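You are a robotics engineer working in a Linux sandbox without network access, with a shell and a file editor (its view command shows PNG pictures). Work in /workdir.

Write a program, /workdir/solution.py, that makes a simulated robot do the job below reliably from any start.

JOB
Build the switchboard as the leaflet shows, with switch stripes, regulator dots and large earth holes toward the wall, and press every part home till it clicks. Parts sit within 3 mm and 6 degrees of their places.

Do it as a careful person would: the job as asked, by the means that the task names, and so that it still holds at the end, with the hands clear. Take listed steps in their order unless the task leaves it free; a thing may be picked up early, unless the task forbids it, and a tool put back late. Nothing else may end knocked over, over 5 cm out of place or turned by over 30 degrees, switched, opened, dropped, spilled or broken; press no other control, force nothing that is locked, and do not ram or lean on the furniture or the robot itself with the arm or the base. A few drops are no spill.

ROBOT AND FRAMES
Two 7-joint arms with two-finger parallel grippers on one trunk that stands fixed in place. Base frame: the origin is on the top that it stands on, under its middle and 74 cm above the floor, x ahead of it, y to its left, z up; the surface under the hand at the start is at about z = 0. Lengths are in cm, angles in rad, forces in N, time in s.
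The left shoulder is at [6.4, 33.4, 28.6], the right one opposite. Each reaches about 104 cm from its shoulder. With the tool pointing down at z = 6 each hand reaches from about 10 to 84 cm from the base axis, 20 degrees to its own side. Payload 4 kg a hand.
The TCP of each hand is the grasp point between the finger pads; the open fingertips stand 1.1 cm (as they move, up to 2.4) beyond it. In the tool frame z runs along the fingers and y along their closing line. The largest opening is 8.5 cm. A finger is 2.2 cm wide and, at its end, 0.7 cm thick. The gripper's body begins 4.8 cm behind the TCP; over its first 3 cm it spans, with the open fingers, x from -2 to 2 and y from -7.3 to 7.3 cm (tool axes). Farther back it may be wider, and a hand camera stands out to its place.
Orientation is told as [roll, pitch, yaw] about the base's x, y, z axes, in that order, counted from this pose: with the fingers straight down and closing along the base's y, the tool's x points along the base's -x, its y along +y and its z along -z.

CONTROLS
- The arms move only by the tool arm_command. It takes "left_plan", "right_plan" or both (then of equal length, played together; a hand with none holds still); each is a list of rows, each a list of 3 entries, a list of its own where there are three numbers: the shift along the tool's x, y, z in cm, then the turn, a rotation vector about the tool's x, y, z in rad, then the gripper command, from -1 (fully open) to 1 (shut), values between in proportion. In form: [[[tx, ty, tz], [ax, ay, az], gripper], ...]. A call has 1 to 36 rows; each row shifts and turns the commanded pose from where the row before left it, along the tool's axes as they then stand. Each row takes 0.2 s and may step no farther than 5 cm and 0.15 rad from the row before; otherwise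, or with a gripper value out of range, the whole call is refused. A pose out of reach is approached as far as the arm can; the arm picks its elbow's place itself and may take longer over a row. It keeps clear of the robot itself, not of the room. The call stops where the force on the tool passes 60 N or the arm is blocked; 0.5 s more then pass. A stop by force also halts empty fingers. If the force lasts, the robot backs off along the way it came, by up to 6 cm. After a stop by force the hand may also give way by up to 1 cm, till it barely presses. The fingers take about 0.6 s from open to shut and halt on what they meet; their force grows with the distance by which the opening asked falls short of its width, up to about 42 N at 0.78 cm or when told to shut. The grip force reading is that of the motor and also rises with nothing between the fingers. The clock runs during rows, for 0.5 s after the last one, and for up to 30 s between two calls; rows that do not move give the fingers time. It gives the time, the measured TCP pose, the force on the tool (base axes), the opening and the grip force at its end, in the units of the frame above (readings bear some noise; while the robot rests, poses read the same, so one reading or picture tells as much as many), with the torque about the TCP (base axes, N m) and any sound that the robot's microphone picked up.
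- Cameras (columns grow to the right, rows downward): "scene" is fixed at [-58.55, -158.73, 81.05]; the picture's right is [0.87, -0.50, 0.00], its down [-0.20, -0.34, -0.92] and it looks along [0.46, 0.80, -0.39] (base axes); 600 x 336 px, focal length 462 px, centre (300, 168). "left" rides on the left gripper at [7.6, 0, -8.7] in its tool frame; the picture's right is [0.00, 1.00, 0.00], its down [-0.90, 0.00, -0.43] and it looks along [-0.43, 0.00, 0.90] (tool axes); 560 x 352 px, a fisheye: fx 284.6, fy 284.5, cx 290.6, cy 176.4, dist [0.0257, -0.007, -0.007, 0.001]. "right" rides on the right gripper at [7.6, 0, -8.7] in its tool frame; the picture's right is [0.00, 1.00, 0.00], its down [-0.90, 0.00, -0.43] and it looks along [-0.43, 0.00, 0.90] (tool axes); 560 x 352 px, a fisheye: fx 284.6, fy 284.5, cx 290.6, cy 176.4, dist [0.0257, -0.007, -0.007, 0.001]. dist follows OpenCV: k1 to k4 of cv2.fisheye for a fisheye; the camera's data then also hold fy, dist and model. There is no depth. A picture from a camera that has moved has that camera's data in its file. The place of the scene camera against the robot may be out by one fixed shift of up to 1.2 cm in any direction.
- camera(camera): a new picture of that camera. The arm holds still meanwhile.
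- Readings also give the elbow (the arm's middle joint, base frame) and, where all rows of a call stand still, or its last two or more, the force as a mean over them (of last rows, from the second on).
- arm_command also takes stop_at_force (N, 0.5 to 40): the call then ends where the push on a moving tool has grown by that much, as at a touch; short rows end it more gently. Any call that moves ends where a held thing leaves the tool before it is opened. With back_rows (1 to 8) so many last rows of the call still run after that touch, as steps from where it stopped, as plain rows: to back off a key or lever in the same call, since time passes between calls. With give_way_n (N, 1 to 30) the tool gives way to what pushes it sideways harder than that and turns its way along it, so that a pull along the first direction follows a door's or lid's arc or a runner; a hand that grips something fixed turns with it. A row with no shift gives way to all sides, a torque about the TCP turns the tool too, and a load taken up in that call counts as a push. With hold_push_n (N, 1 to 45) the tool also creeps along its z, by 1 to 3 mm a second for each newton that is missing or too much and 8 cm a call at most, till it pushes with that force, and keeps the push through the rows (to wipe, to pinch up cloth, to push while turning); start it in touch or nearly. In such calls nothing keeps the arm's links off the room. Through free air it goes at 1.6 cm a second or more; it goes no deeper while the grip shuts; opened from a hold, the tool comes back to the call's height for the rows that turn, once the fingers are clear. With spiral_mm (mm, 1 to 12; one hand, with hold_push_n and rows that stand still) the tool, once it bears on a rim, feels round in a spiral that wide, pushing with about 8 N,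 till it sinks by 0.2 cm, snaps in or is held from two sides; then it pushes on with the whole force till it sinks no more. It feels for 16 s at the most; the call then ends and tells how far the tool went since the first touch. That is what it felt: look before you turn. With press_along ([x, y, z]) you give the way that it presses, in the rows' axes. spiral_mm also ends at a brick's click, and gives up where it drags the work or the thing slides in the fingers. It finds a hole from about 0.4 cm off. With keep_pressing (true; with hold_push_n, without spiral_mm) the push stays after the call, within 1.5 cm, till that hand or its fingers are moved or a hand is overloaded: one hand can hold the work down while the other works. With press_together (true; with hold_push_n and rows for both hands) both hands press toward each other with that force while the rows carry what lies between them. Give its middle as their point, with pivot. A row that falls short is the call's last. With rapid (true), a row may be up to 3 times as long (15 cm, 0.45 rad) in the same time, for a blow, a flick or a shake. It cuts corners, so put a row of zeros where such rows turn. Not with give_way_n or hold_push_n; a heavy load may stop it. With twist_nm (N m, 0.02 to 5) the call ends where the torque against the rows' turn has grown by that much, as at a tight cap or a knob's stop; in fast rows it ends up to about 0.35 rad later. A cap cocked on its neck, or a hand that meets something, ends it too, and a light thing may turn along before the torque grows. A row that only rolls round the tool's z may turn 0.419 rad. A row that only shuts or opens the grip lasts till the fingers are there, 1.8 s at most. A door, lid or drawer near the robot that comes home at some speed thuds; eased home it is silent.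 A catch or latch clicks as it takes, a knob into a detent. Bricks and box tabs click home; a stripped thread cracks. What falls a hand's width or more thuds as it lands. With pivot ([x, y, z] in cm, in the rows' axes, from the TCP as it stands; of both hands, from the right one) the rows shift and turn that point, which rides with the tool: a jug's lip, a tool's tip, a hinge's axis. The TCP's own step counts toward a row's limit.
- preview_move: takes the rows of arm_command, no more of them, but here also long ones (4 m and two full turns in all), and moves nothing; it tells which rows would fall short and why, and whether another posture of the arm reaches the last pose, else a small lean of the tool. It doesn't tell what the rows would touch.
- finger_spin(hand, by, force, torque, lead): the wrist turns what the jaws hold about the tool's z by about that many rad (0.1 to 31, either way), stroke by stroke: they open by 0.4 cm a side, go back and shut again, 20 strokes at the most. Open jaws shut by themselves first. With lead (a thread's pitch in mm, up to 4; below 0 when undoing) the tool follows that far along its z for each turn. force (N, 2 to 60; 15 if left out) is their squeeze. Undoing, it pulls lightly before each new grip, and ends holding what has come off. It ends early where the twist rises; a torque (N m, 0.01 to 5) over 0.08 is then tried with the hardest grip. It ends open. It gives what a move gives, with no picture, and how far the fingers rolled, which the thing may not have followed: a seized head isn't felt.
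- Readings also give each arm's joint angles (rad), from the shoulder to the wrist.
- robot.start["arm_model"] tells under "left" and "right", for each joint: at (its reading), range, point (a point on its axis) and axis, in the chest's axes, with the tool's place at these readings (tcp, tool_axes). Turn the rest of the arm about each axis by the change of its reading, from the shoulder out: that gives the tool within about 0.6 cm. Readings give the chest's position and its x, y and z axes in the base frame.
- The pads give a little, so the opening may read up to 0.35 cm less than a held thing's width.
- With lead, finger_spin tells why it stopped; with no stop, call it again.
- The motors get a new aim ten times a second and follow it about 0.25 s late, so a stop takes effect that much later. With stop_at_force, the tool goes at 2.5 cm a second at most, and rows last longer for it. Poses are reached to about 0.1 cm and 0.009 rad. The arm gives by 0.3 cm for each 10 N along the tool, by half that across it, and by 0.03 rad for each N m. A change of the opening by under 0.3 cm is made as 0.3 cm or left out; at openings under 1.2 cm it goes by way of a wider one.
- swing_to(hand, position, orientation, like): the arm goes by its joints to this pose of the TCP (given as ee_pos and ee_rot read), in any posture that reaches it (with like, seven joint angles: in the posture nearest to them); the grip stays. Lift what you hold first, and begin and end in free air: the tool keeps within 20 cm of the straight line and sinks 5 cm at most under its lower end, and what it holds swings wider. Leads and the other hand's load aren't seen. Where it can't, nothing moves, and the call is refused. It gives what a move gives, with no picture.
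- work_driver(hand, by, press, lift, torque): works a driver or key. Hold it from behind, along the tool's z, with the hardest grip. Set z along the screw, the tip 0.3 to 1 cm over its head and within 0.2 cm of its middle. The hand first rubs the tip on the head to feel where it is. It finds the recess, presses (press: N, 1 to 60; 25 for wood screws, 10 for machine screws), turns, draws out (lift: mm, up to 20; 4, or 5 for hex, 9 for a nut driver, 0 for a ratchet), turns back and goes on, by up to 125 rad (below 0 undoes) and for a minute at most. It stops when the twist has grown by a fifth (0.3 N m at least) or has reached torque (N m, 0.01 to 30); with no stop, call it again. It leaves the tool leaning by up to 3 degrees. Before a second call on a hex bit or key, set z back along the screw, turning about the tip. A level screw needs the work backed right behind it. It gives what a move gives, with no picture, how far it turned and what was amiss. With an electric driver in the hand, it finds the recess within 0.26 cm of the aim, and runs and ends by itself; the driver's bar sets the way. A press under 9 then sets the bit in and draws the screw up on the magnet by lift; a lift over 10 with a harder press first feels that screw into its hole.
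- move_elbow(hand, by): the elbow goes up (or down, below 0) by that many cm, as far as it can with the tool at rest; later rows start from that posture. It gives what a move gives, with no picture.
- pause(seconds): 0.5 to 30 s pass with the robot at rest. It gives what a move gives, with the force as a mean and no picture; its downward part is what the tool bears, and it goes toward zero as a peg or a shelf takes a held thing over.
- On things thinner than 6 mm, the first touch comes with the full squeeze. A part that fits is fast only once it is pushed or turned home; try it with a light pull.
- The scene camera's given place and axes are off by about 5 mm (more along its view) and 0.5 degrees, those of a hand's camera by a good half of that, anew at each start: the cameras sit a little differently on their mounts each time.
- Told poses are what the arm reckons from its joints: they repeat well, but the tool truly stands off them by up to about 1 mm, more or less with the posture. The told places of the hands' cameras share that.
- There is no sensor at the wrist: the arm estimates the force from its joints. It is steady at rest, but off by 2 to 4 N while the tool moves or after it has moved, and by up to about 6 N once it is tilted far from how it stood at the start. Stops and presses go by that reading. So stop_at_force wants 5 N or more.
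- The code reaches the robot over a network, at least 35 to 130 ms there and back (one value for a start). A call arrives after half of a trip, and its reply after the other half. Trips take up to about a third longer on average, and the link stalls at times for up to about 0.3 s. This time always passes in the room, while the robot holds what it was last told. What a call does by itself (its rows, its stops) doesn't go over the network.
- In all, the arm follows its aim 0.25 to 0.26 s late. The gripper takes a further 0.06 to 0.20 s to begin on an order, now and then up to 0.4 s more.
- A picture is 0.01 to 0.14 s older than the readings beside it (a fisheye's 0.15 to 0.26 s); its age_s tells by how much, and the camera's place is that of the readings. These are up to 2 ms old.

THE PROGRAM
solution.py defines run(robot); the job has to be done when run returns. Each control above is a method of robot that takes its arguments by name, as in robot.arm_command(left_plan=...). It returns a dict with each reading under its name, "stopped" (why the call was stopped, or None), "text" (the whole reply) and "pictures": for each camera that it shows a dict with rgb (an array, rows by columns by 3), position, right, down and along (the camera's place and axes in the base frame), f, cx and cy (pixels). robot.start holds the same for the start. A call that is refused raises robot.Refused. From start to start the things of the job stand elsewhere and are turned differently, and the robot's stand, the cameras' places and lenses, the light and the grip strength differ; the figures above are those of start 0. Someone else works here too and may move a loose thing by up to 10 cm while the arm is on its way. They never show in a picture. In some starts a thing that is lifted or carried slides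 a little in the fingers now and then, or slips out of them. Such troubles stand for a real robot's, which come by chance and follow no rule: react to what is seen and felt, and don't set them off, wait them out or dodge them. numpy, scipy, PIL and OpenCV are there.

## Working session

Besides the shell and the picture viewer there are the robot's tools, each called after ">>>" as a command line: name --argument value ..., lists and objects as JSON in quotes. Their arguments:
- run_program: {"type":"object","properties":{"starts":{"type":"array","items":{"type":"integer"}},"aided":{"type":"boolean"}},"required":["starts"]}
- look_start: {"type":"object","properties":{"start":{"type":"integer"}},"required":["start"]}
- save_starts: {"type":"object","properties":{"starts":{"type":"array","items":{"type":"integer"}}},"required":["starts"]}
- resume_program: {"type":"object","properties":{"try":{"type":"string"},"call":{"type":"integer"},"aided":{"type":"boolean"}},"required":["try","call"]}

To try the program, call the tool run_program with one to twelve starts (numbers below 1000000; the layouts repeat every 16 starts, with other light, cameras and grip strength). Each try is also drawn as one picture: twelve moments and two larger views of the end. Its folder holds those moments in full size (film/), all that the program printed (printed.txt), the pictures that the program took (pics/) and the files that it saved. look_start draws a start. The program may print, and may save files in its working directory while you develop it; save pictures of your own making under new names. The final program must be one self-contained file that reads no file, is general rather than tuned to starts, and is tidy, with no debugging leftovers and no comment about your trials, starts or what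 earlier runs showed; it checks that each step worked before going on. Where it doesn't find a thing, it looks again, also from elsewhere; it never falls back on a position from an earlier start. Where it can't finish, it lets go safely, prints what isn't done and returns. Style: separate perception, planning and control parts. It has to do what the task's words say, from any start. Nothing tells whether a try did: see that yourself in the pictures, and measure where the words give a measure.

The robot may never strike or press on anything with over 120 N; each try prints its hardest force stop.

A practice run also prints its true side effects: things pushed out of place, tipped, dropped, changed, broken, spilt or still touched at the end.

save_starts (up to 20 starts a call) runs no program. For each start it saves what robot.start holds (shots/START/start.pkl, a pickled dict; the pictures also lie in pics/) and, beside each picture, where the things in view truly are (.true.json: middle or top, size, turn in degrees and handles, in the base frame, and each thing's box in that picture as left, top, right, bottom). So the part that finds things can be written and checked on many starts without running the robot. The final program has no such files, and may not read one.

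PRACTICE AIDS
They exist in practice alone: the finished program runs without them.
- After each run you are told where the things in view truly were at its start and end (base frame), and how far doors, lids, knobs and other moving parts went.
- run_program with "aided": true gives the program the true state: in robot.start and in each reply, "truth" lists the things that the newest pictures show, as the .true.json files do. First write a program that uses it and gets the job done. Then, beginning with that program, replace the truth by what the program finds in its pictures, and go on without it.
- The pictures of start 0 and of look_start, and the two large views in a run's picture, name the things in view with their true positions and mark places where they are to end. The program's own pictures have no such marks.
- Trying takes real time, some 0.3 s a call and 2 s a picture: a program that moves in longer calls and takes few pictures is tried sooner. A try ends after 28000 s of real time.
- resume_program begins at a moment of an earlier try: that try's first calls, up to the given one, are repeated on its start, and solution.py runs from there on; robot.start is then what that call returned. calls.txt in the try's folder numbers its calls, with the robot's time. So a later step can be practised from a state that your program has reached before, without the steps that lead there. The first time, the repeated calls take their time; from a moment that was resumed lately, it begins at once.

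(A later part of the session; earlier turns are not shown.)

```bash
cd /workdir; wc -l src/*.py; ls dev; ls runs | tail -5; cat src/j_job.py
```

```text
   135 src/a_head.py
   223 src/b_product.py
   136 src/bb_robot.py
   158 src/c_picture.py
   140 src/d_fit.py
   163 src/e_sight.py
   110 src/ee_stray.py
   517 src/f_scene.py
   158 src/g_space.py
   327 src/h_plan.py
   107 src/i_arm.py
   439 src/j_job.py
  2613 total
base.py
boards.pkl
boards2.pkl
build.py
conf.py
conf2.py
crop.py
crops.py
debug.py
ed.py
exp.py
holds.py
ident.py
leaflets.pkl
lg.sh
lib.py
measure_board.py
mont.py
mount0.pkl
mv.py
offline.sh
p1.py
p2.py
p3.py
p4.py
p5.py
p6.py
p7.py
pole.py
pole2.py
seehold.py
solution_019.py
src_019
stats.npy
stats.py
t1.py
t10.py
t11.py
t2.py
t20.py
t21.py
t22.py
t23.py
t24.py
t3.py
t30.py
t31.py
t32.py
t33.py
t34.py
t35.py
t4.py
t5.py
t6.py
t7.py
t8.py
t9.py
t_find.py
x_drop.py
019_start36
019_start37
019_start38
019_start39
020_start31


# ======================================================================================
# The job
# ======================================================================================

HARDEST_PRESS = 52.0


class Job:
    def __init__(self, robot):
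        self.sounds = []    # the clicks and pops since the last part was taken
        self.arms = {side: Arm(robot, side, self.sounds) for side in SIDES}
        self.overview = Picture.from_reply(robot.start["pictures"]["scene"])
        self.scene = self.planner = None
        self.load = None    # (part, grasp) while the active arm holds something
        self.pressed = []   # the seats at which a part has been pressed

    @property
    def arm(self):
        return self.arms[self.planner.active]

    @property
    def clicked(self):
        return self.sounds[-1:] == ["snap"]

    def build(self):
        self.find_bearings()
        for side in sorted(SIDES, key=lambda side: -apart(self.arms[side].kinematics.shoulder, self.scene.board[:3, 3])):
            self.retry(self.measure_board, side)
            self.retry(self.survey, [side], 250)
        for seat in SEATS:
            self.retry(self.fill, seat, attempts=10)

    def retry(self, step, *arguments, attempts=3):
        for attempt in range(attempts):
            try:
                if attempt:
                    self.get_clear()
                return step(*arguments)
            except Trouble as trouble:
                if attempt == attempts - 1:
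                    raise
                print(f"Trying again, since {trouble}.")

    def finish(self):
        """Lets go of what is held, and takes both hands away."""
        if self.planner is None or self.planner.active is None:
            return
        try:
            self.get_clear()
        except Trouble:
            self.let_go()
        for side in SIDES:
            self.retry(self.park, side)

    # ---- getting about

    def follow(self, arm, goal, hand, tool=None):
        route = self.planner.route(arm.side, goal, hand, self.load is not None)
        for joints in route:
            done = arm.swing(joints, tool if joints is route[-1] else None)
            self.check_load()
            if not done:
                raise Trouble(f"the {arm.side} arm was stopped on its way")

    def park(self, side):
        arm, goal = self.arms[side], self.planner.parked[side]
        if pose_gap(arm.tool, arm.kinematics.forward(goal)[2])[0] > 1.5:
            self.follow(arm, goal, hand_balls(arm.opening, arm.opening))

    def travel(self, station, opening=None):
        """Brings the station's arm to hover there, with the other arm out of the way."""
        self.park(next(side for side in SIDES if side != station.side))
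        self.planner.active = station.side
        arm = self.arm
        if opening is not None:
            arm.grip(opening)
        hand = hand_balls(arm.opening, arm.opening)
        if self.load is not None:
            hand = np.concatenate([hand, load_balls(self.load[0].kind, self.load[1].hold)])
        distance, angle = pose_gap(arm.aim, station.hover)
        if distance < 2.5 and angle < 0.3 and np.abs(arm.joints - station.joints).max() < 0.5:
            arm.back_off(station.hover)
            self.check_load()
        else:
            self.follow(arm, station.joints, hand, station.hover)

    def check_load(self):
        if self.load is not None and self.arm.opening < self.load[1].width - 0.6:
            part, self.load = self.load[0], None
            self.scene.note_loss(self.arm.tool[:3, 3])
            raise Trouble(f"the {part.kind.name} slipped out of the fingers")

    def get_clear(self):
        """After trouble: lifts the hand and sets down what it holds."""
        if self.planner.active is None:
            return
        arm = self.arm
        if self.load is None and arm.asked_opening < arm.opening - 0.5:
            arm.grip(arm.opening + 0.8)
        arm.back_off(shifted(arm.aim, max(0.0, 9.0 - arm.aim[2, 3]) * Z))
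        if self.load is not None:
            self.deliver(self.planner.any_goal(arm.side, *self.load), None)

    def let_go(self):
        """Sets the load down on whatever is under it."""
        arm, above = self.arm, self.arm.aim
        if self.load is not None:
            arm.feel(shifted(above, (2.5 - above[2, 3]) * Z), 8, 1.5)
            self.load = None
            arm.grip(min(arm.opening + 1, WIDEST))
            arm.back_off(above)

    # ---- looking

    def take_picture(self):
        picture = self.arm.look()
        picture.robot = np.concatenate([MAST_BALLS, *[
            arm.kinematics.balls(arm.joints, arm.opening)[:20 if arm is self.arm else None] for arm in self.arms.values()]])
        return picture

    def look_from(self, station):
        self.travel(station, WIDEST)
        picture = self.take_picture()
        self.scene.note_leaflet(picture)
        self.scene.note(picture)
        return picture

    def find_bearings(self):
        """Finds the board, the leaflet and the wall, from higher up if the first pictures do not show them."""
        pictures = [self.overview] + [arm.blank for arm in self.arms.values()]
        for attempt in range(4):
            board, strength = find_board(pictures)
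            if strength > 1.0:
                break
            for arm in self.arms.values():
                arm.line(shifted(arm.aim, (12 if attempt == 0 else 0) * Z))
                arm.line(arm.aim @ flat_pose(0, 0, 0, -1.3 * np.sign(arm.joints[6]) * arm.kinematics.signs[6]))
                pictures.append(arm.look())
        else:
            raise Trouble("the board is not to be seen")
        self.scene = Scene(find_board(pictures, facing_wall(board, pictures))[0])
        for picture in pictures:
            self.scene.note_from_afar(picture)
        for picture in pictures[1:]:
            self.scene.note_cover(picture)
        self.planner = Planner(self.scene, self.arms)

    def all_round(self, views):
        """Yields a station for each of four headings, the nearest first; views(yaw) gives those for one heading."""
        headings = list(yaw_of(self.scene.board) + np.arange(4) * np.pi / 2)
        while headings:
            offers = [views(yaw) for yaw in headings]
            best = int(np.argmin([stations[0].cost if stations else np.inf for stations in offers]))
            headings.pop(best)
            yield from offers[best][:1]

    def round_about(self, point):
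        return self.all_round(lambda yaw: self.planner.any_views(point, [yaw - 0.35, yaw, yaw + 0.35], (24, 29, 36)))

    def measure_board(self, side):
        """Looks at the empty board from all round; that gives its place and the camera's own error."""
        scene, arm, pictures = self.scene, self.arms[side], []
        for station in self.all_round(lambda yaw: self.planner.board_views(side, yaw)):
            self.travel(station, WIDEST)
            pictures.append(self.take_picture())
            arm.back_off(station.tool)
            pictures.append(self.take_picture())
            arm.back_off(station.hover)
        if len(pictures) < 4:
            raise Trouble(f"the {side} hand cannot look at the board")
        board, correction, fit = calibrate(pictures, find_board(pictures, scene.board)[0])
        if fit < 0.75:
            raise Trouble("the board's edges are not clear")
        scene.board = scene.boards[side] = board
        arm.mount = arm.mount @ correction
        for picture in pictures:
            picture.frame = picture.frame @ correction
            scene.note_leaflet(picture)
        for picture in pictures[::2]:
            scene.note(picture)

    def survey(self, sides, least_area):
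        """Looks for missing parts as long as a view shows this many square cm that are unsearched."""
        for _ in range(20):
            if not self.scene.missing():
                break
            station, area = self.planner.best_survey(sides)
            if area < least_area:
                break
            self.look_from(station)

    def look_closely(self, part, yaws):
        for station in self.planner.any_views(part.centre, yaws, (20, 26))[:1]:
            self.look_from(station)

    def hunt(self, centre, suspect=None):
        """Looks at a place from all round for missing parts in any pose, or to measure a suspect part anew."""
        scene, pictures, stations = self.scene, [], self.round_about(centre)
        while (suspect or scene.missing()) and (station := next(stations, None)):
            pictures.append(self.look_from(station))
        if suspect in scene.parts:
            scene.parts.remove(suspect)
            scene.search_again(centre, 5)
        if len(pictures) > 1:
            scene.note_strays(pictures, centre)

    def account(self):
        """Seeks whatever is missing, first around the places where parts were lost."""
        scene = self.scene
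        for loss in scene.losses[:4]:
            for centre in scene.haunts(loss):
                self.hunt(centre)
        scene.losses.clear()
        self.survey(SIDES, 10)

    def inspect(self, kind):
        """Looks again at the faces of the parts that might be of this kind."""
        scene = self.scene
        doubtful = [part for part in scene.parts if kind in part.doubts]
        for part in sorted(doubtful, key=lambda part: (scene.spare(part.kind) <= 0, part.doubts[kind])):
            if kind in scene.missing():
                self.look_closely(part, np.arctan2(*part.pose[1::-1, 2]) + np.linspace(-0.8, 0.8, 5))

    def search_everywhere(self):
        scene = self.scene
        scene.puzzles.clear()
        scene.parts = [part for part in scene.parts if part.stray or part.kind is COVER]
        scene.search_again(scene.board[:3, 3], 60)
        self.survey(SIDES, 3)
        for centre in scene.haunts(scene.board[:3, 3]) + scene.chief_puzzles():
            self.hunt(centre)

    def parts_for(self, seat):
        """The loose parts of the seat's kind, the handiest first; searches for one if none is known."""
        def known():
            return [part for part in self.scene.parts if part.kind is seat.kind]

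        for search in [self.account] + [lambda: self.inspect(seat.kind), self.search_everywhere] * 2:
            if not known():
                search()
        if not known():
            raise DeadEnd(f"no {seat.kind.name} is to be found")
        return sorted(known(), key=lambda part: (not part.upright, apart(part.centre, self.arm.tool[:3, 3])))

    # ---- working

    def fill(self, seat):
        """Brings a part to the seat, by way of the table where it has to be turned or handed over."""
        scene = self.scene
        for _ in range(8):
            self.account()
            fallen = scene.fallen_into(seat)
            if fallen and seat not in self.pressed:
                scene.parts.remove(fallen)
                self.sounds.clear()
            else:
                move = self.approach(seat)
                self.take(move)
                if not self.deliver(move.goal, seat):
                    continue
            self.pressed.append(seat)
            scene.losses.append(seat.pose(scene.board)[:3, 3])   # until it is known to be home
            self.retry(self.press, seat, attempts=2)
            scene.losses.pop()
            scene.seated.append(seat)
            return
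        raise Trouble(f"the {seat.kind.name} does not come to stand upright")

    def choose(self, seat, preferred):
        """The next move for the seat. What lies on the board is cleared away first, and the cover if it is in the way."""
        scene, parts = self.scene, self.parts_for(seat)
        strays = [part for part in scene.parts if part.stray and (part in parts or scene.on_board(part))]
        over = [part for part in scene.parts if part.kind is COVER and part.box.distance(parts[0].centre) < 2]
        for group in ([part for part in strays + parts + over if part is preferred], strays, parts, over):
            move = self.planner.next_move(group, seat)
            if move:
                return move
        self.hunt(parts[0].centre, parts[0])
        raise Trouble(f"no hand could take a {seat.kind.name}")

    def approach(self, seat):
        """Hovers over a part for the seat, which has just been measured; gives the move for it."""
        visited = None
        for _ in range(12):
            move = self.choose(seat, visited)
            part, again, visited = move.part, move.part is visited, None
            if len(part.failed) > 1 + 2 * part.stray:
                self.hunt(part.centre, part)
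            elif again and part.age > 1:
                self.look_closely(part, np.random.uniform(0, 2 * np.pi) + np.arange(3) * 2.1)
            else:
                distance, angle = pose_gap(self.arms[move.pick.side].tool, move.pick.hover)
                self.reach(move)
                if again and distance < 2.5 and angle < 0.3:
                    return move
                self.scene.note(self.take_picture())
                visited = part
        raise Trouble(f"the {seat.kind.name} cannot be made out")

    def reach(self, move):
        try:
            self.travel(move.pick, move.grasp.opening)
        except Trouble:
            move.part.failed.append(move.pick.tool)
            raise

    def take(self, move):
        arm, part, grasp = self.arm, move.part, move.grasp
        part.failed.append(move.pick.tool)
        part.age = 99
        if not arm.feel(move.pick.tool, 10, 0.6):
            arm.back_off(move.pick.hover)
            raise Trouble(f"the fingers met something at the {part.kind.name}")
        for opening in [grasp.width - 0.9] * (grasp.width > 2.1) + [0]:
            arm.grip(opening)
            if abs(arm.opening - grasp.width) > 0.45:
                arm.grip(grasp.opening)
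                arm.back_off(move.pick.hover)
                raise Trouble(f"the fingers did not get the {part.kind.name}")
        self.scene.parts.remove(part)
        self.load = part, grasp
        self.sounds.clear()
        arm.back_off(move.pick.hover)
        self.check_load()

    def deliver(self, goal, seat):
        """Carries the load to its goal and lets go of it there; tells whether that is its seat."""
        part, entries = self.load[0], 0
        for _ in range(5):
            self.travel(goal.station)
            if not self.see_load() and goal.seating:
                raise Trouble(f"the {part.kind.name} does not show between the fingers as it should")
            arm, grasp = self.arm, self.load[1]
            exact = self.planner.goal_at(arm.side, part, grasp, goal.target, goal.seating, arm.joints)
            if exact is None:
                goal = self.planner.any_goal(arm.side, part, grasp)
            elif pose_gap(exact.station.hover, arm.tool)[1] > 0.3:
                goal = exact
            elif not goal.seating:
                self.stand(exact)
                return False
            elif self.insert(exact, seat):
                return True
            elif (entries := entries + 1) == 2:
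                self.scene.losses.append(goal.target[:3, 3])   # a missing part may lie there
                break
        raise Trouble(f"the {part.kind.name} does not go into its place")

    def see_load(self):
        """Measures how the load sits between the fingers; tells whether it showed clearly."""
        (part, grasp), picture, tool = self.load, self.take_picture(), self.arm.tool
        self.check_load()
        hold, fit = measure_hold(picture, tool, part.kind, grasp.meant)
        clear = fit > (0.15 if part.kind.shape.smooth else 0.4)
        if clear:
            self.load = part, replace(grasp, hold=hold)
        picture.hide([part.kind.shape.box(tool @ self.load[1].hold)], 0.4)
        if part.kind is not COVER:
            self.scene.note(picture)
        return clear

    def stand(self, goal):
        arm, (part, grasp), station = self.arm, self.load, goal.station
        self.travel(station)
        for force in (6, 9):
            arm.feel(shifted(station.tool, -0.2 * Z), force, 0.5)
            self.check_load()
            if arm.tool[2, 3] < station.tool[2, 3] + 0.6:
                break
        else:
            arm.back_off(station.hover)
            raise Trouble(f"the {part.kind.name} met something on its way down")
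        arm.ease()
        self.load = None
        self.scene.parts.append(Part(part.kind, goal.target, part.doubts))
        arm.grip(grasp.opening)
        arm.back_off(station.hover)

    def insert(self, goal, seat):
        """Pushes the held part into its seat and lets go; if it does not enter, lifts it again and says so."""
        arm, (part, grasp) = self.arm, self.load
        kind, home = part.kind, goal.target @ inverse(grasp.hold)
        tips = lowest(carried(home, hand_balls(grasp.width, grasp.width))) - self.scene.board[2, 3]
        self.travel(goal.station)
        if arm.feel(shifted(home, (kind.sink + 0.9) * Z), 10, 0.6):
            arm.feel(shifted(home, max(0.0, 0.1 - tips) * Z), kind.entry_force, 0.25)
        self.check_load()
        if kind.sink - kind.least_entry < arm.tool[2, 3] - home[2, 3] < kind.sink + 0.3:
            arm.seek(10)
            self.check_load()
        if arm.tool[2, 3] - home[2, 3] > kind.sink - kind.least_entry:
            arm.back_off(goal.station.hover)
            return False
        arm.ease()
        self.load = None
        arm.grip(grasp.width + 0.8)
        arm.back_off(shifted(goal.station.hover, 0.5 * Z))
        return True

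    def press(self, seat):
        """Presses the part with the fingertips until it clicks."""
        kind = seat.kind
        station, home = self.planner.press_station(seat)
        self.travel(station, kind.press_opening)
        arm = self.arm
        if arm.feel(shifted(home, (kind.sink + 0.3) * Z), 12, 0.6):
            arm.feel(shifted(home, -0.7 * Z), 22, 0.25)
        for _ in range(14):
            if self.clicked or arm.push > HARDEST_PRESS or arm.tool[2, 3] > home[2, 3] + kind.sink - 0.3:
                break
            arm.line(shifted(arm.aim, -0.3 * Z))
        arm.back_off(shifted(station.hover, 2 * Z))
        arm.grip(WIDEST)
        if not self.clicked:
            raise Trouble(f"the {kind.name} did not click home")
        self.check_seat(seat)

    def check_seat(self, seat):
        """Makes sure that a picture shows the part in its place."""
        for station in itertools.chain([None], self.round_about(seat.pose(self.scene.board)[:3, 3])):
            if station:
                self.travel(station, WIDEST)
            if shows_seated(self.take_picture(), seat.kind, seat.pose(self.scene.boards[self.arm.side])):
                return
        raise Trouble(f"the {seat.kind.name} does not show in its place")


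def run(robot):
    np.random.seed(0)
    job = Job(robot)
    for step in (job.build, job.finish):
        try:
            step()
        except (Trouble, DeadEnd) as trouble:
            print(f"Stopped, since {trouble}.")
    undone = [seat.kind.name for seat in SEATS if job.scene is None or seat not in job.scene.seated]
    print("Not fitted: " + ", ".join(undone) if undone else "The switchboard is built.")
```

```bash
cd /workdir; cat src/a_head.py src/b_product.py src/bb_robot.py
```

```text
"""Builds the modular switchboard with two arms and their hand cameras.

Sections: geometry, the product, perception, planning, control, the job.
Lengths are in cm, angles in rad, forces in N. A pose is a 4 x 4 matrix.
"""
import itertools
import re
import warnings
from dataclasses import dataclass, field, replace

import cv2
import numpy as np
from scipy import ndimage
from scipy.optimize import linear_sum_assignment
from scipy.sparse.csgraph import dijkstra
from scipy.spatial import ConvexHull
from scipy.spatial.distance import cdist
from scipy.spatial.transform import Rotation

# ======================================================================================
# Geometry
# ======================================================================================

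X, Y, Z = np.eye(3)
POINTING_DOWN = np.diag([-1.0, 1.0, -1.0])


class Trouble(Exception):
    """A step did not work; the job looks again and tries anew."""


class DeadEnd(Exception):
    """Trying again would not help."""


def unit(v):
    return v / np.maximum(np.linalg.norm(v, axis=-1, keepdims=True), 1e-9)


def turn(vector):
    return Rotation.from_rotvec(vector).as_matrix()


def turn_vector(matrix):
    return Rotation.from_matrix(matrix).as_rotvec()


def turn_between(first, second):
    """The least turn from one direction to another."""
    axis = np.cross(unit(first), unit(second))
    return turn(unit(axis) * np.arctan2(np.linalg.norm(axis), unit(first) @ unit(second)))


def pose(position=(0, 0, 0), axes=np.eye(3)):
    result = np.eye(4)
    result[:3, :3], result[:3, 3] = axes, position
    return result


def flat_pose(x, y, z, yaw):
    c, s = np.cos(yaw), np.sin(yaw)
    return np.array([[c, -s, 0, x], [s, c, 0, y], [0, 0, 1, z], [0, 0, 0, 1.0]])


def inverse(a):
    return pose(-a[:3, :3].T @ a[:3, 3], a[:3, :3].T)


def place(a, points):
    return np.asarray(points, float) @ a[:3, :3].T + a[:3, 3]


def shifted(a, shift):
    result = np.array(a)
    result[..., :3, 3] += shift
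    return result


def yaw_of(a):
    return np.arctan2(a[1, 0], a[0, 0])


def apart(a, b):
    """Horizontal distance between two points."""
    return float(np.hypot(a[0] - b[0], a[1] - b[1]))


def pose_gap(a, b):
    return np.linalg.norm(a[:3, 3] - b[:3, 3]), np.linalg.norm(turn_vector(a[:3, :3].T @ b[:3, :3]))


def tool_axes(yaw, tilt=0.0):
    """Tool axes with the camera toward yaw; a tilt above 0 lifts the camera."""
    return turn(Z * (yaw + np.pi)) @ turn(Y * tilt) @ POINTING_DOWN


def grid(*axes):
    return np.stack(np.meshgrid(*axes, indexing="ij"), -1).reshape(-1, len(axes)).astype(float)


@dataclass
class Box:
    frame: np.ndarray
    half: np.ndarray

    @staticmethod
    def between(frame, low, high):
        low, high = np.array(low, float), np.array(high, float)
        return Box(frame @ pose((low + high) / 2), (high - low) / 2)

    def corners(self, margin=0.0):
        return place(self.frame, grid([-1, 1], [-1, 1], [-1, 1]) * (self.half + margin))

    def distance(self, points):
        excess = np.abs((points - self.frame[:3, 3]) @ self.frame[:3, :3]) - self.half
        outside = np.maximum(excess, 0)
        return np.sqrt((outside * outside).sum(-1)) + np.minimum(excess.max(-1), 0)

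    def hides(self, points, eye):
        """Whether the box lies between each point and the eye."""
        start, line = (points - self.frame[:3, 3]) @ self.frame[:3, :3], (eye - points) @ self.frame[:3, :3] + 1e-9
        middle, half = -start / line, np.abs(self.half / line)
        return np.maximum((middle - half).max(-1), 0) < np.minimum((middle + half).min(-1), 1)


def line_distance(points, start, end):
    line, offset = end - start, points - start
    share = np.clip((offset * line).sum(-1) / (line * line).sum(-1), 0, 1)
    return np.linalg.norm(offset - share[..., None] * line, axis=-1)


def balls_along(start, end, count, radius):
    """Balls as rows of x, y, z and radius."""
    centres = np.linspace(start, end, count, axis=-2)
    return np.concatenate([centres, np.full(centres.shape[:-1] + (1,), radius)], -1)


# ======================================================================================
# The product
# ======================================================================================
# A part's frame has its origin under its foot, z out of its face and y toward the end
# that belongs at the wall. The board's frame lies on its top, with y toward the wall.

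TABLE, DARK, WHITE, GREY, RED, ORANGE, SLATE, WOOD = range(8)


def oblong(width, length, z, y=0.0):
    corners = np.array([[-1, -1], [1, -1], [1, 1], [-1, 1]]) * [width / 2, length / 2] + [0, y]
    return np.column_stack([corners, np.broadcast_to(z, 4)])


def disc(diameter, z, x=0.0, y=0.0):
    angle = (np.arange(16) + 0.5) * np.pi / 8
    radius = diameter / 2
    return np.column_stack([x + radius * np.cos(angle), y + radius * np.sin(angle), np.full(16, z)])


class Shape:
    """A stack of convex solids, each given as (material, rings of corners, marks on top).

    Faces that look alike form one patch; patch 0 is the background. A smooth shape has no edges but its outline.
    """

    def __init__(self, *solids, smooth=False):
        faces, self.materials, self.smooth = [], [TABLE], smooth
        self.least_fit = 0.25 if smooth else 0.38   # the share of its edges that a picture of it has to show

        def add_patch(polygons, material, span):
            faces.extend((polygon, len(self.materials), span) for polygon in polygons)
            self.materials.append(material)

        for material, rings, marks in solids:
            span = rings[0][:, 2].min(), rings[-1][:, 2].max()
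            add_patch([rings[0][::-1]], material, span)
            for low, high in zip(rings, rings[1:]):
                sides = [np.array([low[i - 1], low[i], high[i], high[i - 1]]) for i in range(len(low))]
                for group in [sides] if len(sides) > 4 else [[side] for side in sides]:
                    add_patch(group, material, span)
            add_patch([rings[-1]], material, span)
            for mark_material, ring in marks:
                add_patch([ring], mark_material, span)
        polygons, self.patches, self.spans = zip(*faces)
        self.patches, self.spans, self.materials = map(np.array, (self.patches, self.spans, self.materials))
        self.corners = np.concatenate(polygons)
        ends = np.cumsum([len(polygon) for polygon in polygons])
        self.faces = [np.arange(end - len(polygon), end) for polygon, end in zip(polygons, ends)]
        self.next_corner = np.concatenate([np.roll(face, -1) for face in self.faces])
        self.face_of_corner = np.repeat(np.arange(len(polygons)), [len(face) for face in self.faces])
        self.normals = np.array([unit(np.cross(p[1] - p[0], p[2] - p[1])) for p in polygons])
        self.middles = np.array([polygon.mean(0) for polygon in polygons])
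        self.low, self.high = self.corners.min(0), self.corners.max(0)
        self.centre, self.radius = (self.low + self.high) / 2, float(np.linalg.norm(self.high - self.low) / 2)
        self.solids = [np.concatenate(rings) for _, rings, _ in solids]
        self.hulls = [ConvexHull(corners).equations for corners in self.solids]

    def box(self, at):
        return Box.between(at, self.low, self.high)

    def pieces(self, at):
        return [Box.between(at, corners.min(0), corners.max(0)) for corners in self.solids]

    def facing(self, eye):
        return ((eye - self.middles) * self.normals).sum(1) > 0

    def surface(self, count):
        """About this many points spread over the outside, with the face of each and the area it stands for."""
        first, second = self.corners, self.corners[self.next_corner]
        triangles = np.stack([first, second, self.middles[self.face_of_corner]], 1)
        areas = np.cumsum(np.linalg.norm(np.cross(first - second, first - triangles[:, 2]), axis=1) / 2)
        chosen = np.searchsorted(areas, (np.arange(count) + 0.5) * areas[-1] / count)
        points = np.einsum("nk,nkd->nd", np.random.dirichlet(np.ones(3), count), triangles[chosen])
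        faces = self.face_of_corner[chosen]
        beyond = points + 0.03 * self.normals[faces]
        outside = np.all([(beyond @ hull[:, :3].T + hull[:, 3]).max(1) > 0 for hull in self.hulls], 0)
        return points[outside], faces[outside], areas[-1] / count

    def resting(self, down):
        """The pose on a level surface after tipping onto the side in this direction."""
        planes = ConvexHull(self.corners).equations
        rate = planes[:, :3] @ down
        way = -(planes[:, :3] @ self.centre + planes[:, 3]) / np.where(rate > 1e-6, rate, np.nan)
        plane = planes[np.nanargmin(way)]
        rough = turn(np.cross(down, -Z) * np.pi / 2 if down[2] == 0 else Y * np.pi * (down[2] > 0))
        axes = turn(np.cross(rough @ plane[:3], -Z)) @ rough
        return pose([*-(axes @ self.centre)[:2], -plane[3]], axes)


@dataclass(eq=False)
class Kind:
    """What is known about one sort of part."""
    name: str
    family: str
    shape: Shape
    symmetry: int           # turns about z that look alike; 0 for a round part
    grip_height: float      # where the pads hold it
    press_height: float     # where the fingertips press it
    press_opening: float = 0.0
    grip_offset: float = 0.0
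    socket: float = 0.0     # the width of the hole in a cap's foot
    sink: float = 2.0       # its way down from the first touch to home
    least_entry: float = 0.55
    entry_force: float = 20.0

    def __post_init__(self):
        self.grip_point = np.array([self.grip_offset, 0, self.grip_height])
        self.block = Box.between(pose(), self.shape.low, np.minimum(self.shape.high, [np.inf, np.inf, FACE]))
        downs = [-Z, X, -X] + [Y, -Y] * (self.symmetry > 0) + [Z]
        if self.press_opening:   # upside down, it leans on its stud and an edge
            downs += [Z + 0.6 * side for side in [Y, -Y] + [X, -X] * (self.family == "wide")]
        self.rests = [self.shape.resting(down) for down in downs]

    def grip_width(self, axis):
        return COVER_BAR if self.family == "cover" else float(self.shape.high[axis] - self.shape.low[axis])

    def lookalikes(self):
        """The turns of the part's frame that leave its outline as it is."""
        quarters = range(0, 4, {"narrow": 2, "wide": 1}.get(self.family, 4))
        return [flat_pose(0, 0, 0, quarter * np.pi / 2) for quarter in quarters]

    def alike(self):
        """The turns of the part's frame that leave the part as it is."""
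        return [flat_pose(0, 0, 0, yaw) for yaw in np.linspace(0, 2 * np.pi, self.symmetry or 12, endpoint=False)]


FACE = 2.9
COVER_BAR = 2.8


def module(width, plate, marks=(), *extras):
    body = [oblong(width - 0.55, 3.75, 0), oblong(width - 0.25, 4.0, 0.3), oblong(width - 0.25, 4.0, 2.05)]
    return Shape((DARK, body, ()), (plate, [oblong(width, 4.5, 2.05), oblong(width - 0.1, 4.38, FACE)], marks), *extras)


def switch(name, rocker, stripe):
    def sloped(ring):
        return ring + np.outer(0.33 + 0.085 * ring[:, 1], Z)

    foot = oblong(1.8, 3.66, FACE)
    solid = rocker, [foot, sloped(foot)], [(stripe, sloped(oblong(1.0, 0.4, FACE, 1.25)))]
    return Kind(name, "narrow", module(2.2, WHITE, (), solid), 1, 2.47, FACE + 0.33)


def stud(material, diameter, height, z=FACE):
    return material, [disc(diameter, z), disc(diameter, z + height)], ()


def cap(material, diameter, height):
    return Shape((material, [disc(diameter, 0), disc(diameter - 0.08, height)], ()), smooth=True)


def dots(*spots):
    return [(DARK, disc(diameter, FACE, x, y)) for x, y, diameter in spots]


WHITE_SWITCH = switch("white switch", WHITE, DARK)
RED_SWITCH = switch("red switch", RED, WHITE)
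BLANK = Kind("blank", "narrow", module(2.2, GREY), 2, 2.47, FACE)
INDICATOR = Kind("indicator", "narrow", module(2.2, WHITE, (), stud(WHITE, 0.95, 0.7)), 2, 2.47, FACE, 1.8)
OUTLET = Kind("outlet", "wide", module(4.5, WHITE, dots(
    (0, 1.2, 0.84), (-0.85, -0.15, 0.54), (0.85, -0.15, 0.54), (-0.96, -1.2, 0.6), (0.96, -1.2, 0.6))), 1, 2.47, FACE)
REGULATOR = Kind("regulator", "wide", module(4.5, WHITE, dots(*[
    (1.8 * np.sin(angle), 1.8 * np.cos(angle), 0.37 + 0.08 * angle) for angle in np.linspace(-1.75, 1.75, 5)]),
    stud(DARK, 0.6, 1.0)), 1, 2.47, FACE, 1.8)
LENS = Kind("lens", "cap", cap(ORANGE, 1.72, 1.3), 0, 1.15, 1.4,
            socket=1.15, sink=0.7, least_entry=0.3, entry_force=6)
KNOB = Kind("regulator grip", "cap", cap(DARK, 2.68, 1.5), 0, 1.2, 1.6,
            socket=0.72, sink=0.95, least_entry=0.4, entry_force=6)
SMALL_KINDS = [WHITE_SWITCH, RED_SWITCH, BLANK, INDICATOR, OUTLET, REGULATOR, LENS, KNOB]


def bars(material, height, *oblongs):
    """A shape of level bars, each given as width, length and the x and y of its middle."""
    return Shape(*[(material, [oblong(width, length, z, y) + X * x for z in (0, height)], ())
                   for width, length, x, y in oblongs])


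FRAME = bars(WHITE, 0.7, (18.6, COVER_BAR, 0, 0), (18.6, 2.1, 0, 7.15), (18.6, 2.1, 0, -7.15),
             (2.1, 16.4, 10.35, 0), (2.1, 16.4, -10.35, 0))
COVER = Kind("cover", "cover", FRAME, 2, 1.1, 0.7, grip_offset=1.15, sink=1.35, least_entry=0.3, entry_force=6)

PITCH, ROW, BOARD_TOP, BATTEN = 2.3, 3.75, 5.2, 1.6


@dataclass(eq=False)
class Seat:
    """Where a part belongs: its column, its row (1 is at the wall) and its foot over the board's top."""
    kind: Kind
    column: float
    row: int
    foot: float = -2.0

    def pose(self, board):
        return board @ pose((self.column * PITCH, self.row * ROW, self.foot))


# The leaflet's steps, in its order.
SEATS = [
    Seat(WHITE_SWITCH, -3.5, 1), Seat(WHITE_SWITCH, -2.5, 1), Seat(WHITE_SWITCH, -1.5, 1), Seat(BLANK, -0.5, 1),
    Seat(WHITE_SWITCH, 0.5, 1), Seat(WHITE_SWITCH, 1.5, 1), Seat(REGULATOR, 3, 1),
    Seat(OUTLET, -3, -1), Seat(RED_SWITCH, -1.5, -1), Seat(INDICATOR, -0.5, -1),
    Seat(BLANK, 0.5, -1), Seat(RED_SWITCH, 1.5, -1), Seat(OUTLET, 3, -1),
    Seat(LENS, -0.5, -1, 0.9), Seat(KNOB, 3, 1, 0.9),
    Seat(COVER, 0, 0, 0.0),
]


def board_shape():
    slots = [(DARK, oblong(seat.kind.shape.high[0] * 2 - 0.12, 4.09, 0, seat.row * ROW) + X * seat.column * PITCH)
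             for seat in SEATS if seat.foot < 0]
    housing = [oblong(22.2, 15.8, -0.01), oblong(22.2, 15.8, 0)]
    return Shape((WHITE, housing, [(SLATE, oblong(21.78, 15.4, 0)), *slots]))


BOARD = board_shape()
STAND = Shape((WOOD, [oblong(28.4, 20.8, z) for z in (-BOARD_TOP, 1.3 - BOARD_TOP)], ()),
              (WHITE, [oblong(22.2, 15.8, z) for z in (1.3 - BOARD_TOP, 0)], ()))
COVER_REST = bars(WOOD, BATTEN, (1.5, 14.3, 7.5, 0), (1.5, 14.3, -7.5, 0), (13.5, 1.4, 0, 0))
LEAFLET_WIDTH, LEAFLET_HEIGHT, LEAFLET_LEAN = 42.3, 31.0, 1.075


# ======================================================================================
# The robot's shape and kinematics
# ======================================================================================

SIDES = ("left", "right")
WIDEST = 8.5
LINK_RADIUS = 5.0
MAST_BALLS = np.concatenate([balls_along([0, 0, 1], [0, 0, 5.5], 3, 5.1), [[-15, 0, 87, 11]]])
MAST_BOXES = [Box.between(pose(), (-13.5, -3.6, 8.8), (8.5, 3.6, 12.9)),
              Box.between(pose((-1.3, 0, 12), turn(Y * -0.23)), (-3.8, -3, 0), (3.2, 3, 80))]


def fingertip(opening):
    """How far the fingertips stand beyond the TCP."""
    return np.sqrt(32.66 - (opening / 2 - 0.5) ** 2) - 3.29


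def hand_balls(opening, narrowest):
    """The hand in the tool's frame, for all openings between these two."""
    inner, tip = opening / 2, fingertip(narrowest)
    half = [(x, inner + out, tip - back, 0) for x in (-1.1, 0, 1.1) for out, back in ((0, 0), (0.7, 0), (1.4, 0.6))]
    half += [(x, inner + 0.7, tip - back, 0.8) for x in (-0.45, 0.45) for back in (1.3, 2.4, 3.5)]
    half += [(0, inner + 1.2, tip - 5.5, 2.1), (0, inner / 2 + 3.4, -5.4, 2.1), (0, 5.4, -7.5, 2.2),
             (0, 2, -7, 2.3), (5.8, 2.6, -15.2, 2.6)]
    middle = [(8.1, 0, -9.9, 2.4), (5, 0, -11.5, 2.2), (-3.8, 0, -10.2, 2.6)]
    return np.concatenate([half, np.array(half) * [1, -1, 1, 1], middle, balls_along(Z * -12.5, Z * -31, 6, 4.4)])


def finger_boxes(tool, opening):
    """What the fingers hide from their own camera."""
    inner, tip = opening / 2, fingertip(opening)
    spans = [(1.1, inner, inner + 1.45, tip - 4, tip), (1.9, inner, inner + 3.2, tip - 6.5, tip - 3.7),
             (1.9, inner / 2, 7.5, -8, min(-4.2, tip - 7.5))]
    return [Box.between(tool @ flat_pose(0, 0, 0, yaw), (-x, near, back), (x, far, front))
            for yaw in (0, np.pi) for x, near, far, back, front in spans]


def joint_turns(angles, axis):
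    """Rotation matrices about y (axis 1) or z (axis 2)."""
    first, second = (axis + 1) % 3, (axis + 2) % 3
    result = np.zeros(np.shape(angles) + (3, 3))
    result[..., axis, axis] = 1
    result[..., first, first] = result[..., second, second] = np.cos(angles)
    result[..., second, first] = np.sin(angles)
    result[..., first, second] = -result[..., second, first]
    return result


def chain(angles):
    """The rotation of joints that turn about z, y, z and so on."""
    result = joint_turns(angles[0], 2)
    for index, angle in enumerate(angles[1:]):
        result = result @ joint_turns(angle, 1 + index % 2)
    return result


def wrapped(angle):
    return (angle + np.pi) % (2 * np.pi) - np.pi


class Kinematics:
    """One arm, measured from the robot's model of it stretched straight up."""
    SWIVELS = np.array([0, 0.45, -0.45, 0.95, -0.95, 1.5, -1.5])

    def __init__(self, model, chest):
        points, axes = np.array(model["point"]) + chest, unit(np.array(model["axis"]))
        tool = pose(np.array(model["tcp"]) + chest, Rotation.from_matrix(np.transpose(model["tool_axes"])).as_matrix())
        for index in reversed(range(7)):
            undo = pose(points[index], turn(-axes[index] * model["at"][index])) @ pose(-points[index])
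            points[index + 1:], axes[index + 1:] = place(undo, points[index + 1:]), axes[index + 1:] @ undo[:3, :3].T
            tool = undo @ tool
        self.signs = np.sign((axes * [Z, Y, Z, Y, Z, Y, Z]).sum(1))
        self.limits = np.array(model["range"]).T
        self.shoulder = np.r_[points[0, :2], points[1, 2]]
        self.upper_arm = np.array([0, points[2, 1] - points[0, 1], points[3, 2] - points[1, 2]])
        self.forearm = np.array([0, points[4, 1] - points[2, 1], points[5, 2] - points[3, 2]])
        self.hand_length = tool[2, 3] - points[5, 2]
        self.tool_axes = tool[:3, :3]
        self.column = balls_along(self.shoulder * [1, 1, 0.05], self.shoulder, 8, LINK_RADIUS + 0.3)

    def forward(self, joints):
        """Elbow, wrist and tool pose for any array of postures."""
        angles = np.moveaxis(joints * self.signs, -1, 0)
        upper = chain(angles[:2])
        lower = upper @ chain(angles[2:4])
        hand = lower @ chain(angles[4:])
        elbow = self.shoulder + upper @ self.upper_arm
        wrist = elbow + lower @ self.forearm
        tool = np.zeros(elbow.shape[:-1] + (4, 4))
        tool[..., :3, :3], tool[..., 3, 3] = hand @ self.tool_axes, 1
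        tool[..., :3, 3] = wrist + hand[..., 2] * self.hand_length
        return elbow, wrist, tool

    def links(self, elbow, wrist):
        shoulder = np.broadcast_to(self.shoulder, elbow.shape)
        return np.concatenate([balls_along(shoulder, elbow, 9, LINK_RADIUS + 0.4)[..., 1:, :],
                               balls_along(elbow, wrist, 7, LINK_RADIUS)[..., 1:, :]], -2)

    def balls(self, joints, opening):
        """The whole arm in one posture."""
        elbow, wrist, tool = self.forward(joints)
        hand = hand_balls(opening, opening)
        hand = np.column_stack([place(tool, hand[:, :3]), hand[:, 3]])
        return np.concatenate([self.column, self.links(elbow, wrist), hand[hand[:, 3] > 0]])

    def postures(self, tools):
        """All elbow-up postures for each tool pose, and how awkward each is (infinite if impossible)."""
        (_, first, upper), (_, second, lower), swivel = self.upper_arm, self.forearm, self.SWIVELS
        hand = tools[:, None, :3, :3] @ self.tool_axes.T
        wrist = tools[:, None, :3, 3] - hand[..., 2] * self.hand_length - self.shoulder
        excess = (wrist ** 2).sum(-1) - self.upper_arm @ self.upper_arm - self.forearm @ self.forearm
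        with np.errstate(invalid="ignore", divide="ignore"):
            a, b = 2 * upper * lower, 2 * first * lower * np.sin(swivel)
            bend = np.arctan2(b, a) + np.arccos((excess - 2 * first * second * np.cos(swivel)) / np.hypot(a, b))
            local = self.upper_arm + chain([swivel, bend]) @ self.forearm
            radius = np.hypot(wrist[..., 0], wrist[..., 1])
            heading = np.arctan2(wrist[..., 1], wrist[..., 0]) - np.arcsin(local[..., 1] / radius)
            lean = (np.arctan2(np.sqrt(radius ** 2 - local[..., 1] ** 2), wrist[..., 2])
                    - np.arctan2(local[..., 0], local[..., 2]))
            rest = np.swapaxes(chain([heading, lean, swivel, bend]), -1, -2) @ hand
            angles = np.stack(np.broadcast_arrays(
                heading, lean, swivel, bend, np.arctan2(rest[..., 1, 2], rest[..., 0, 2]),
                np.arccos(np.clip(rest[..., 2, 2], -1, 1)), np.arctan2(rest[..., 2, 1], -rest[..., 2, 0])), -1)
        flipped = angles * [1, 1, 1, 1, 1, -1, 1] + np.array([0, 0, 0, 0, np.pi, 0, np.pi])
        joints = np.nan_to_num(wrapped(np.concatenate([angles, flipped], 1)) * self.signs, nan=np.pi)
        room = np.minimum(joints - self.limits[0], self.limits[1] - joints).min(-1)
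        size = np.abs(joints)
        cost = 2 * size[..., 2] + 3 * ramp(room, 0.25, 0) + 5 * ramp(size[..., 3], 0.75, 0.3)
        cost += 3 * ramp(size[..., 4], 1.6, 3) + 3 * ramp(size[..., 0], 2.0, 3)
        return joints, np.where((room > 0.05) & (size[..., 3] > 0.3), cost, np.inf)


def swing_time(first, second):
    return 0.8 + 2.9 * np.abs(first - second).max(-1)
```

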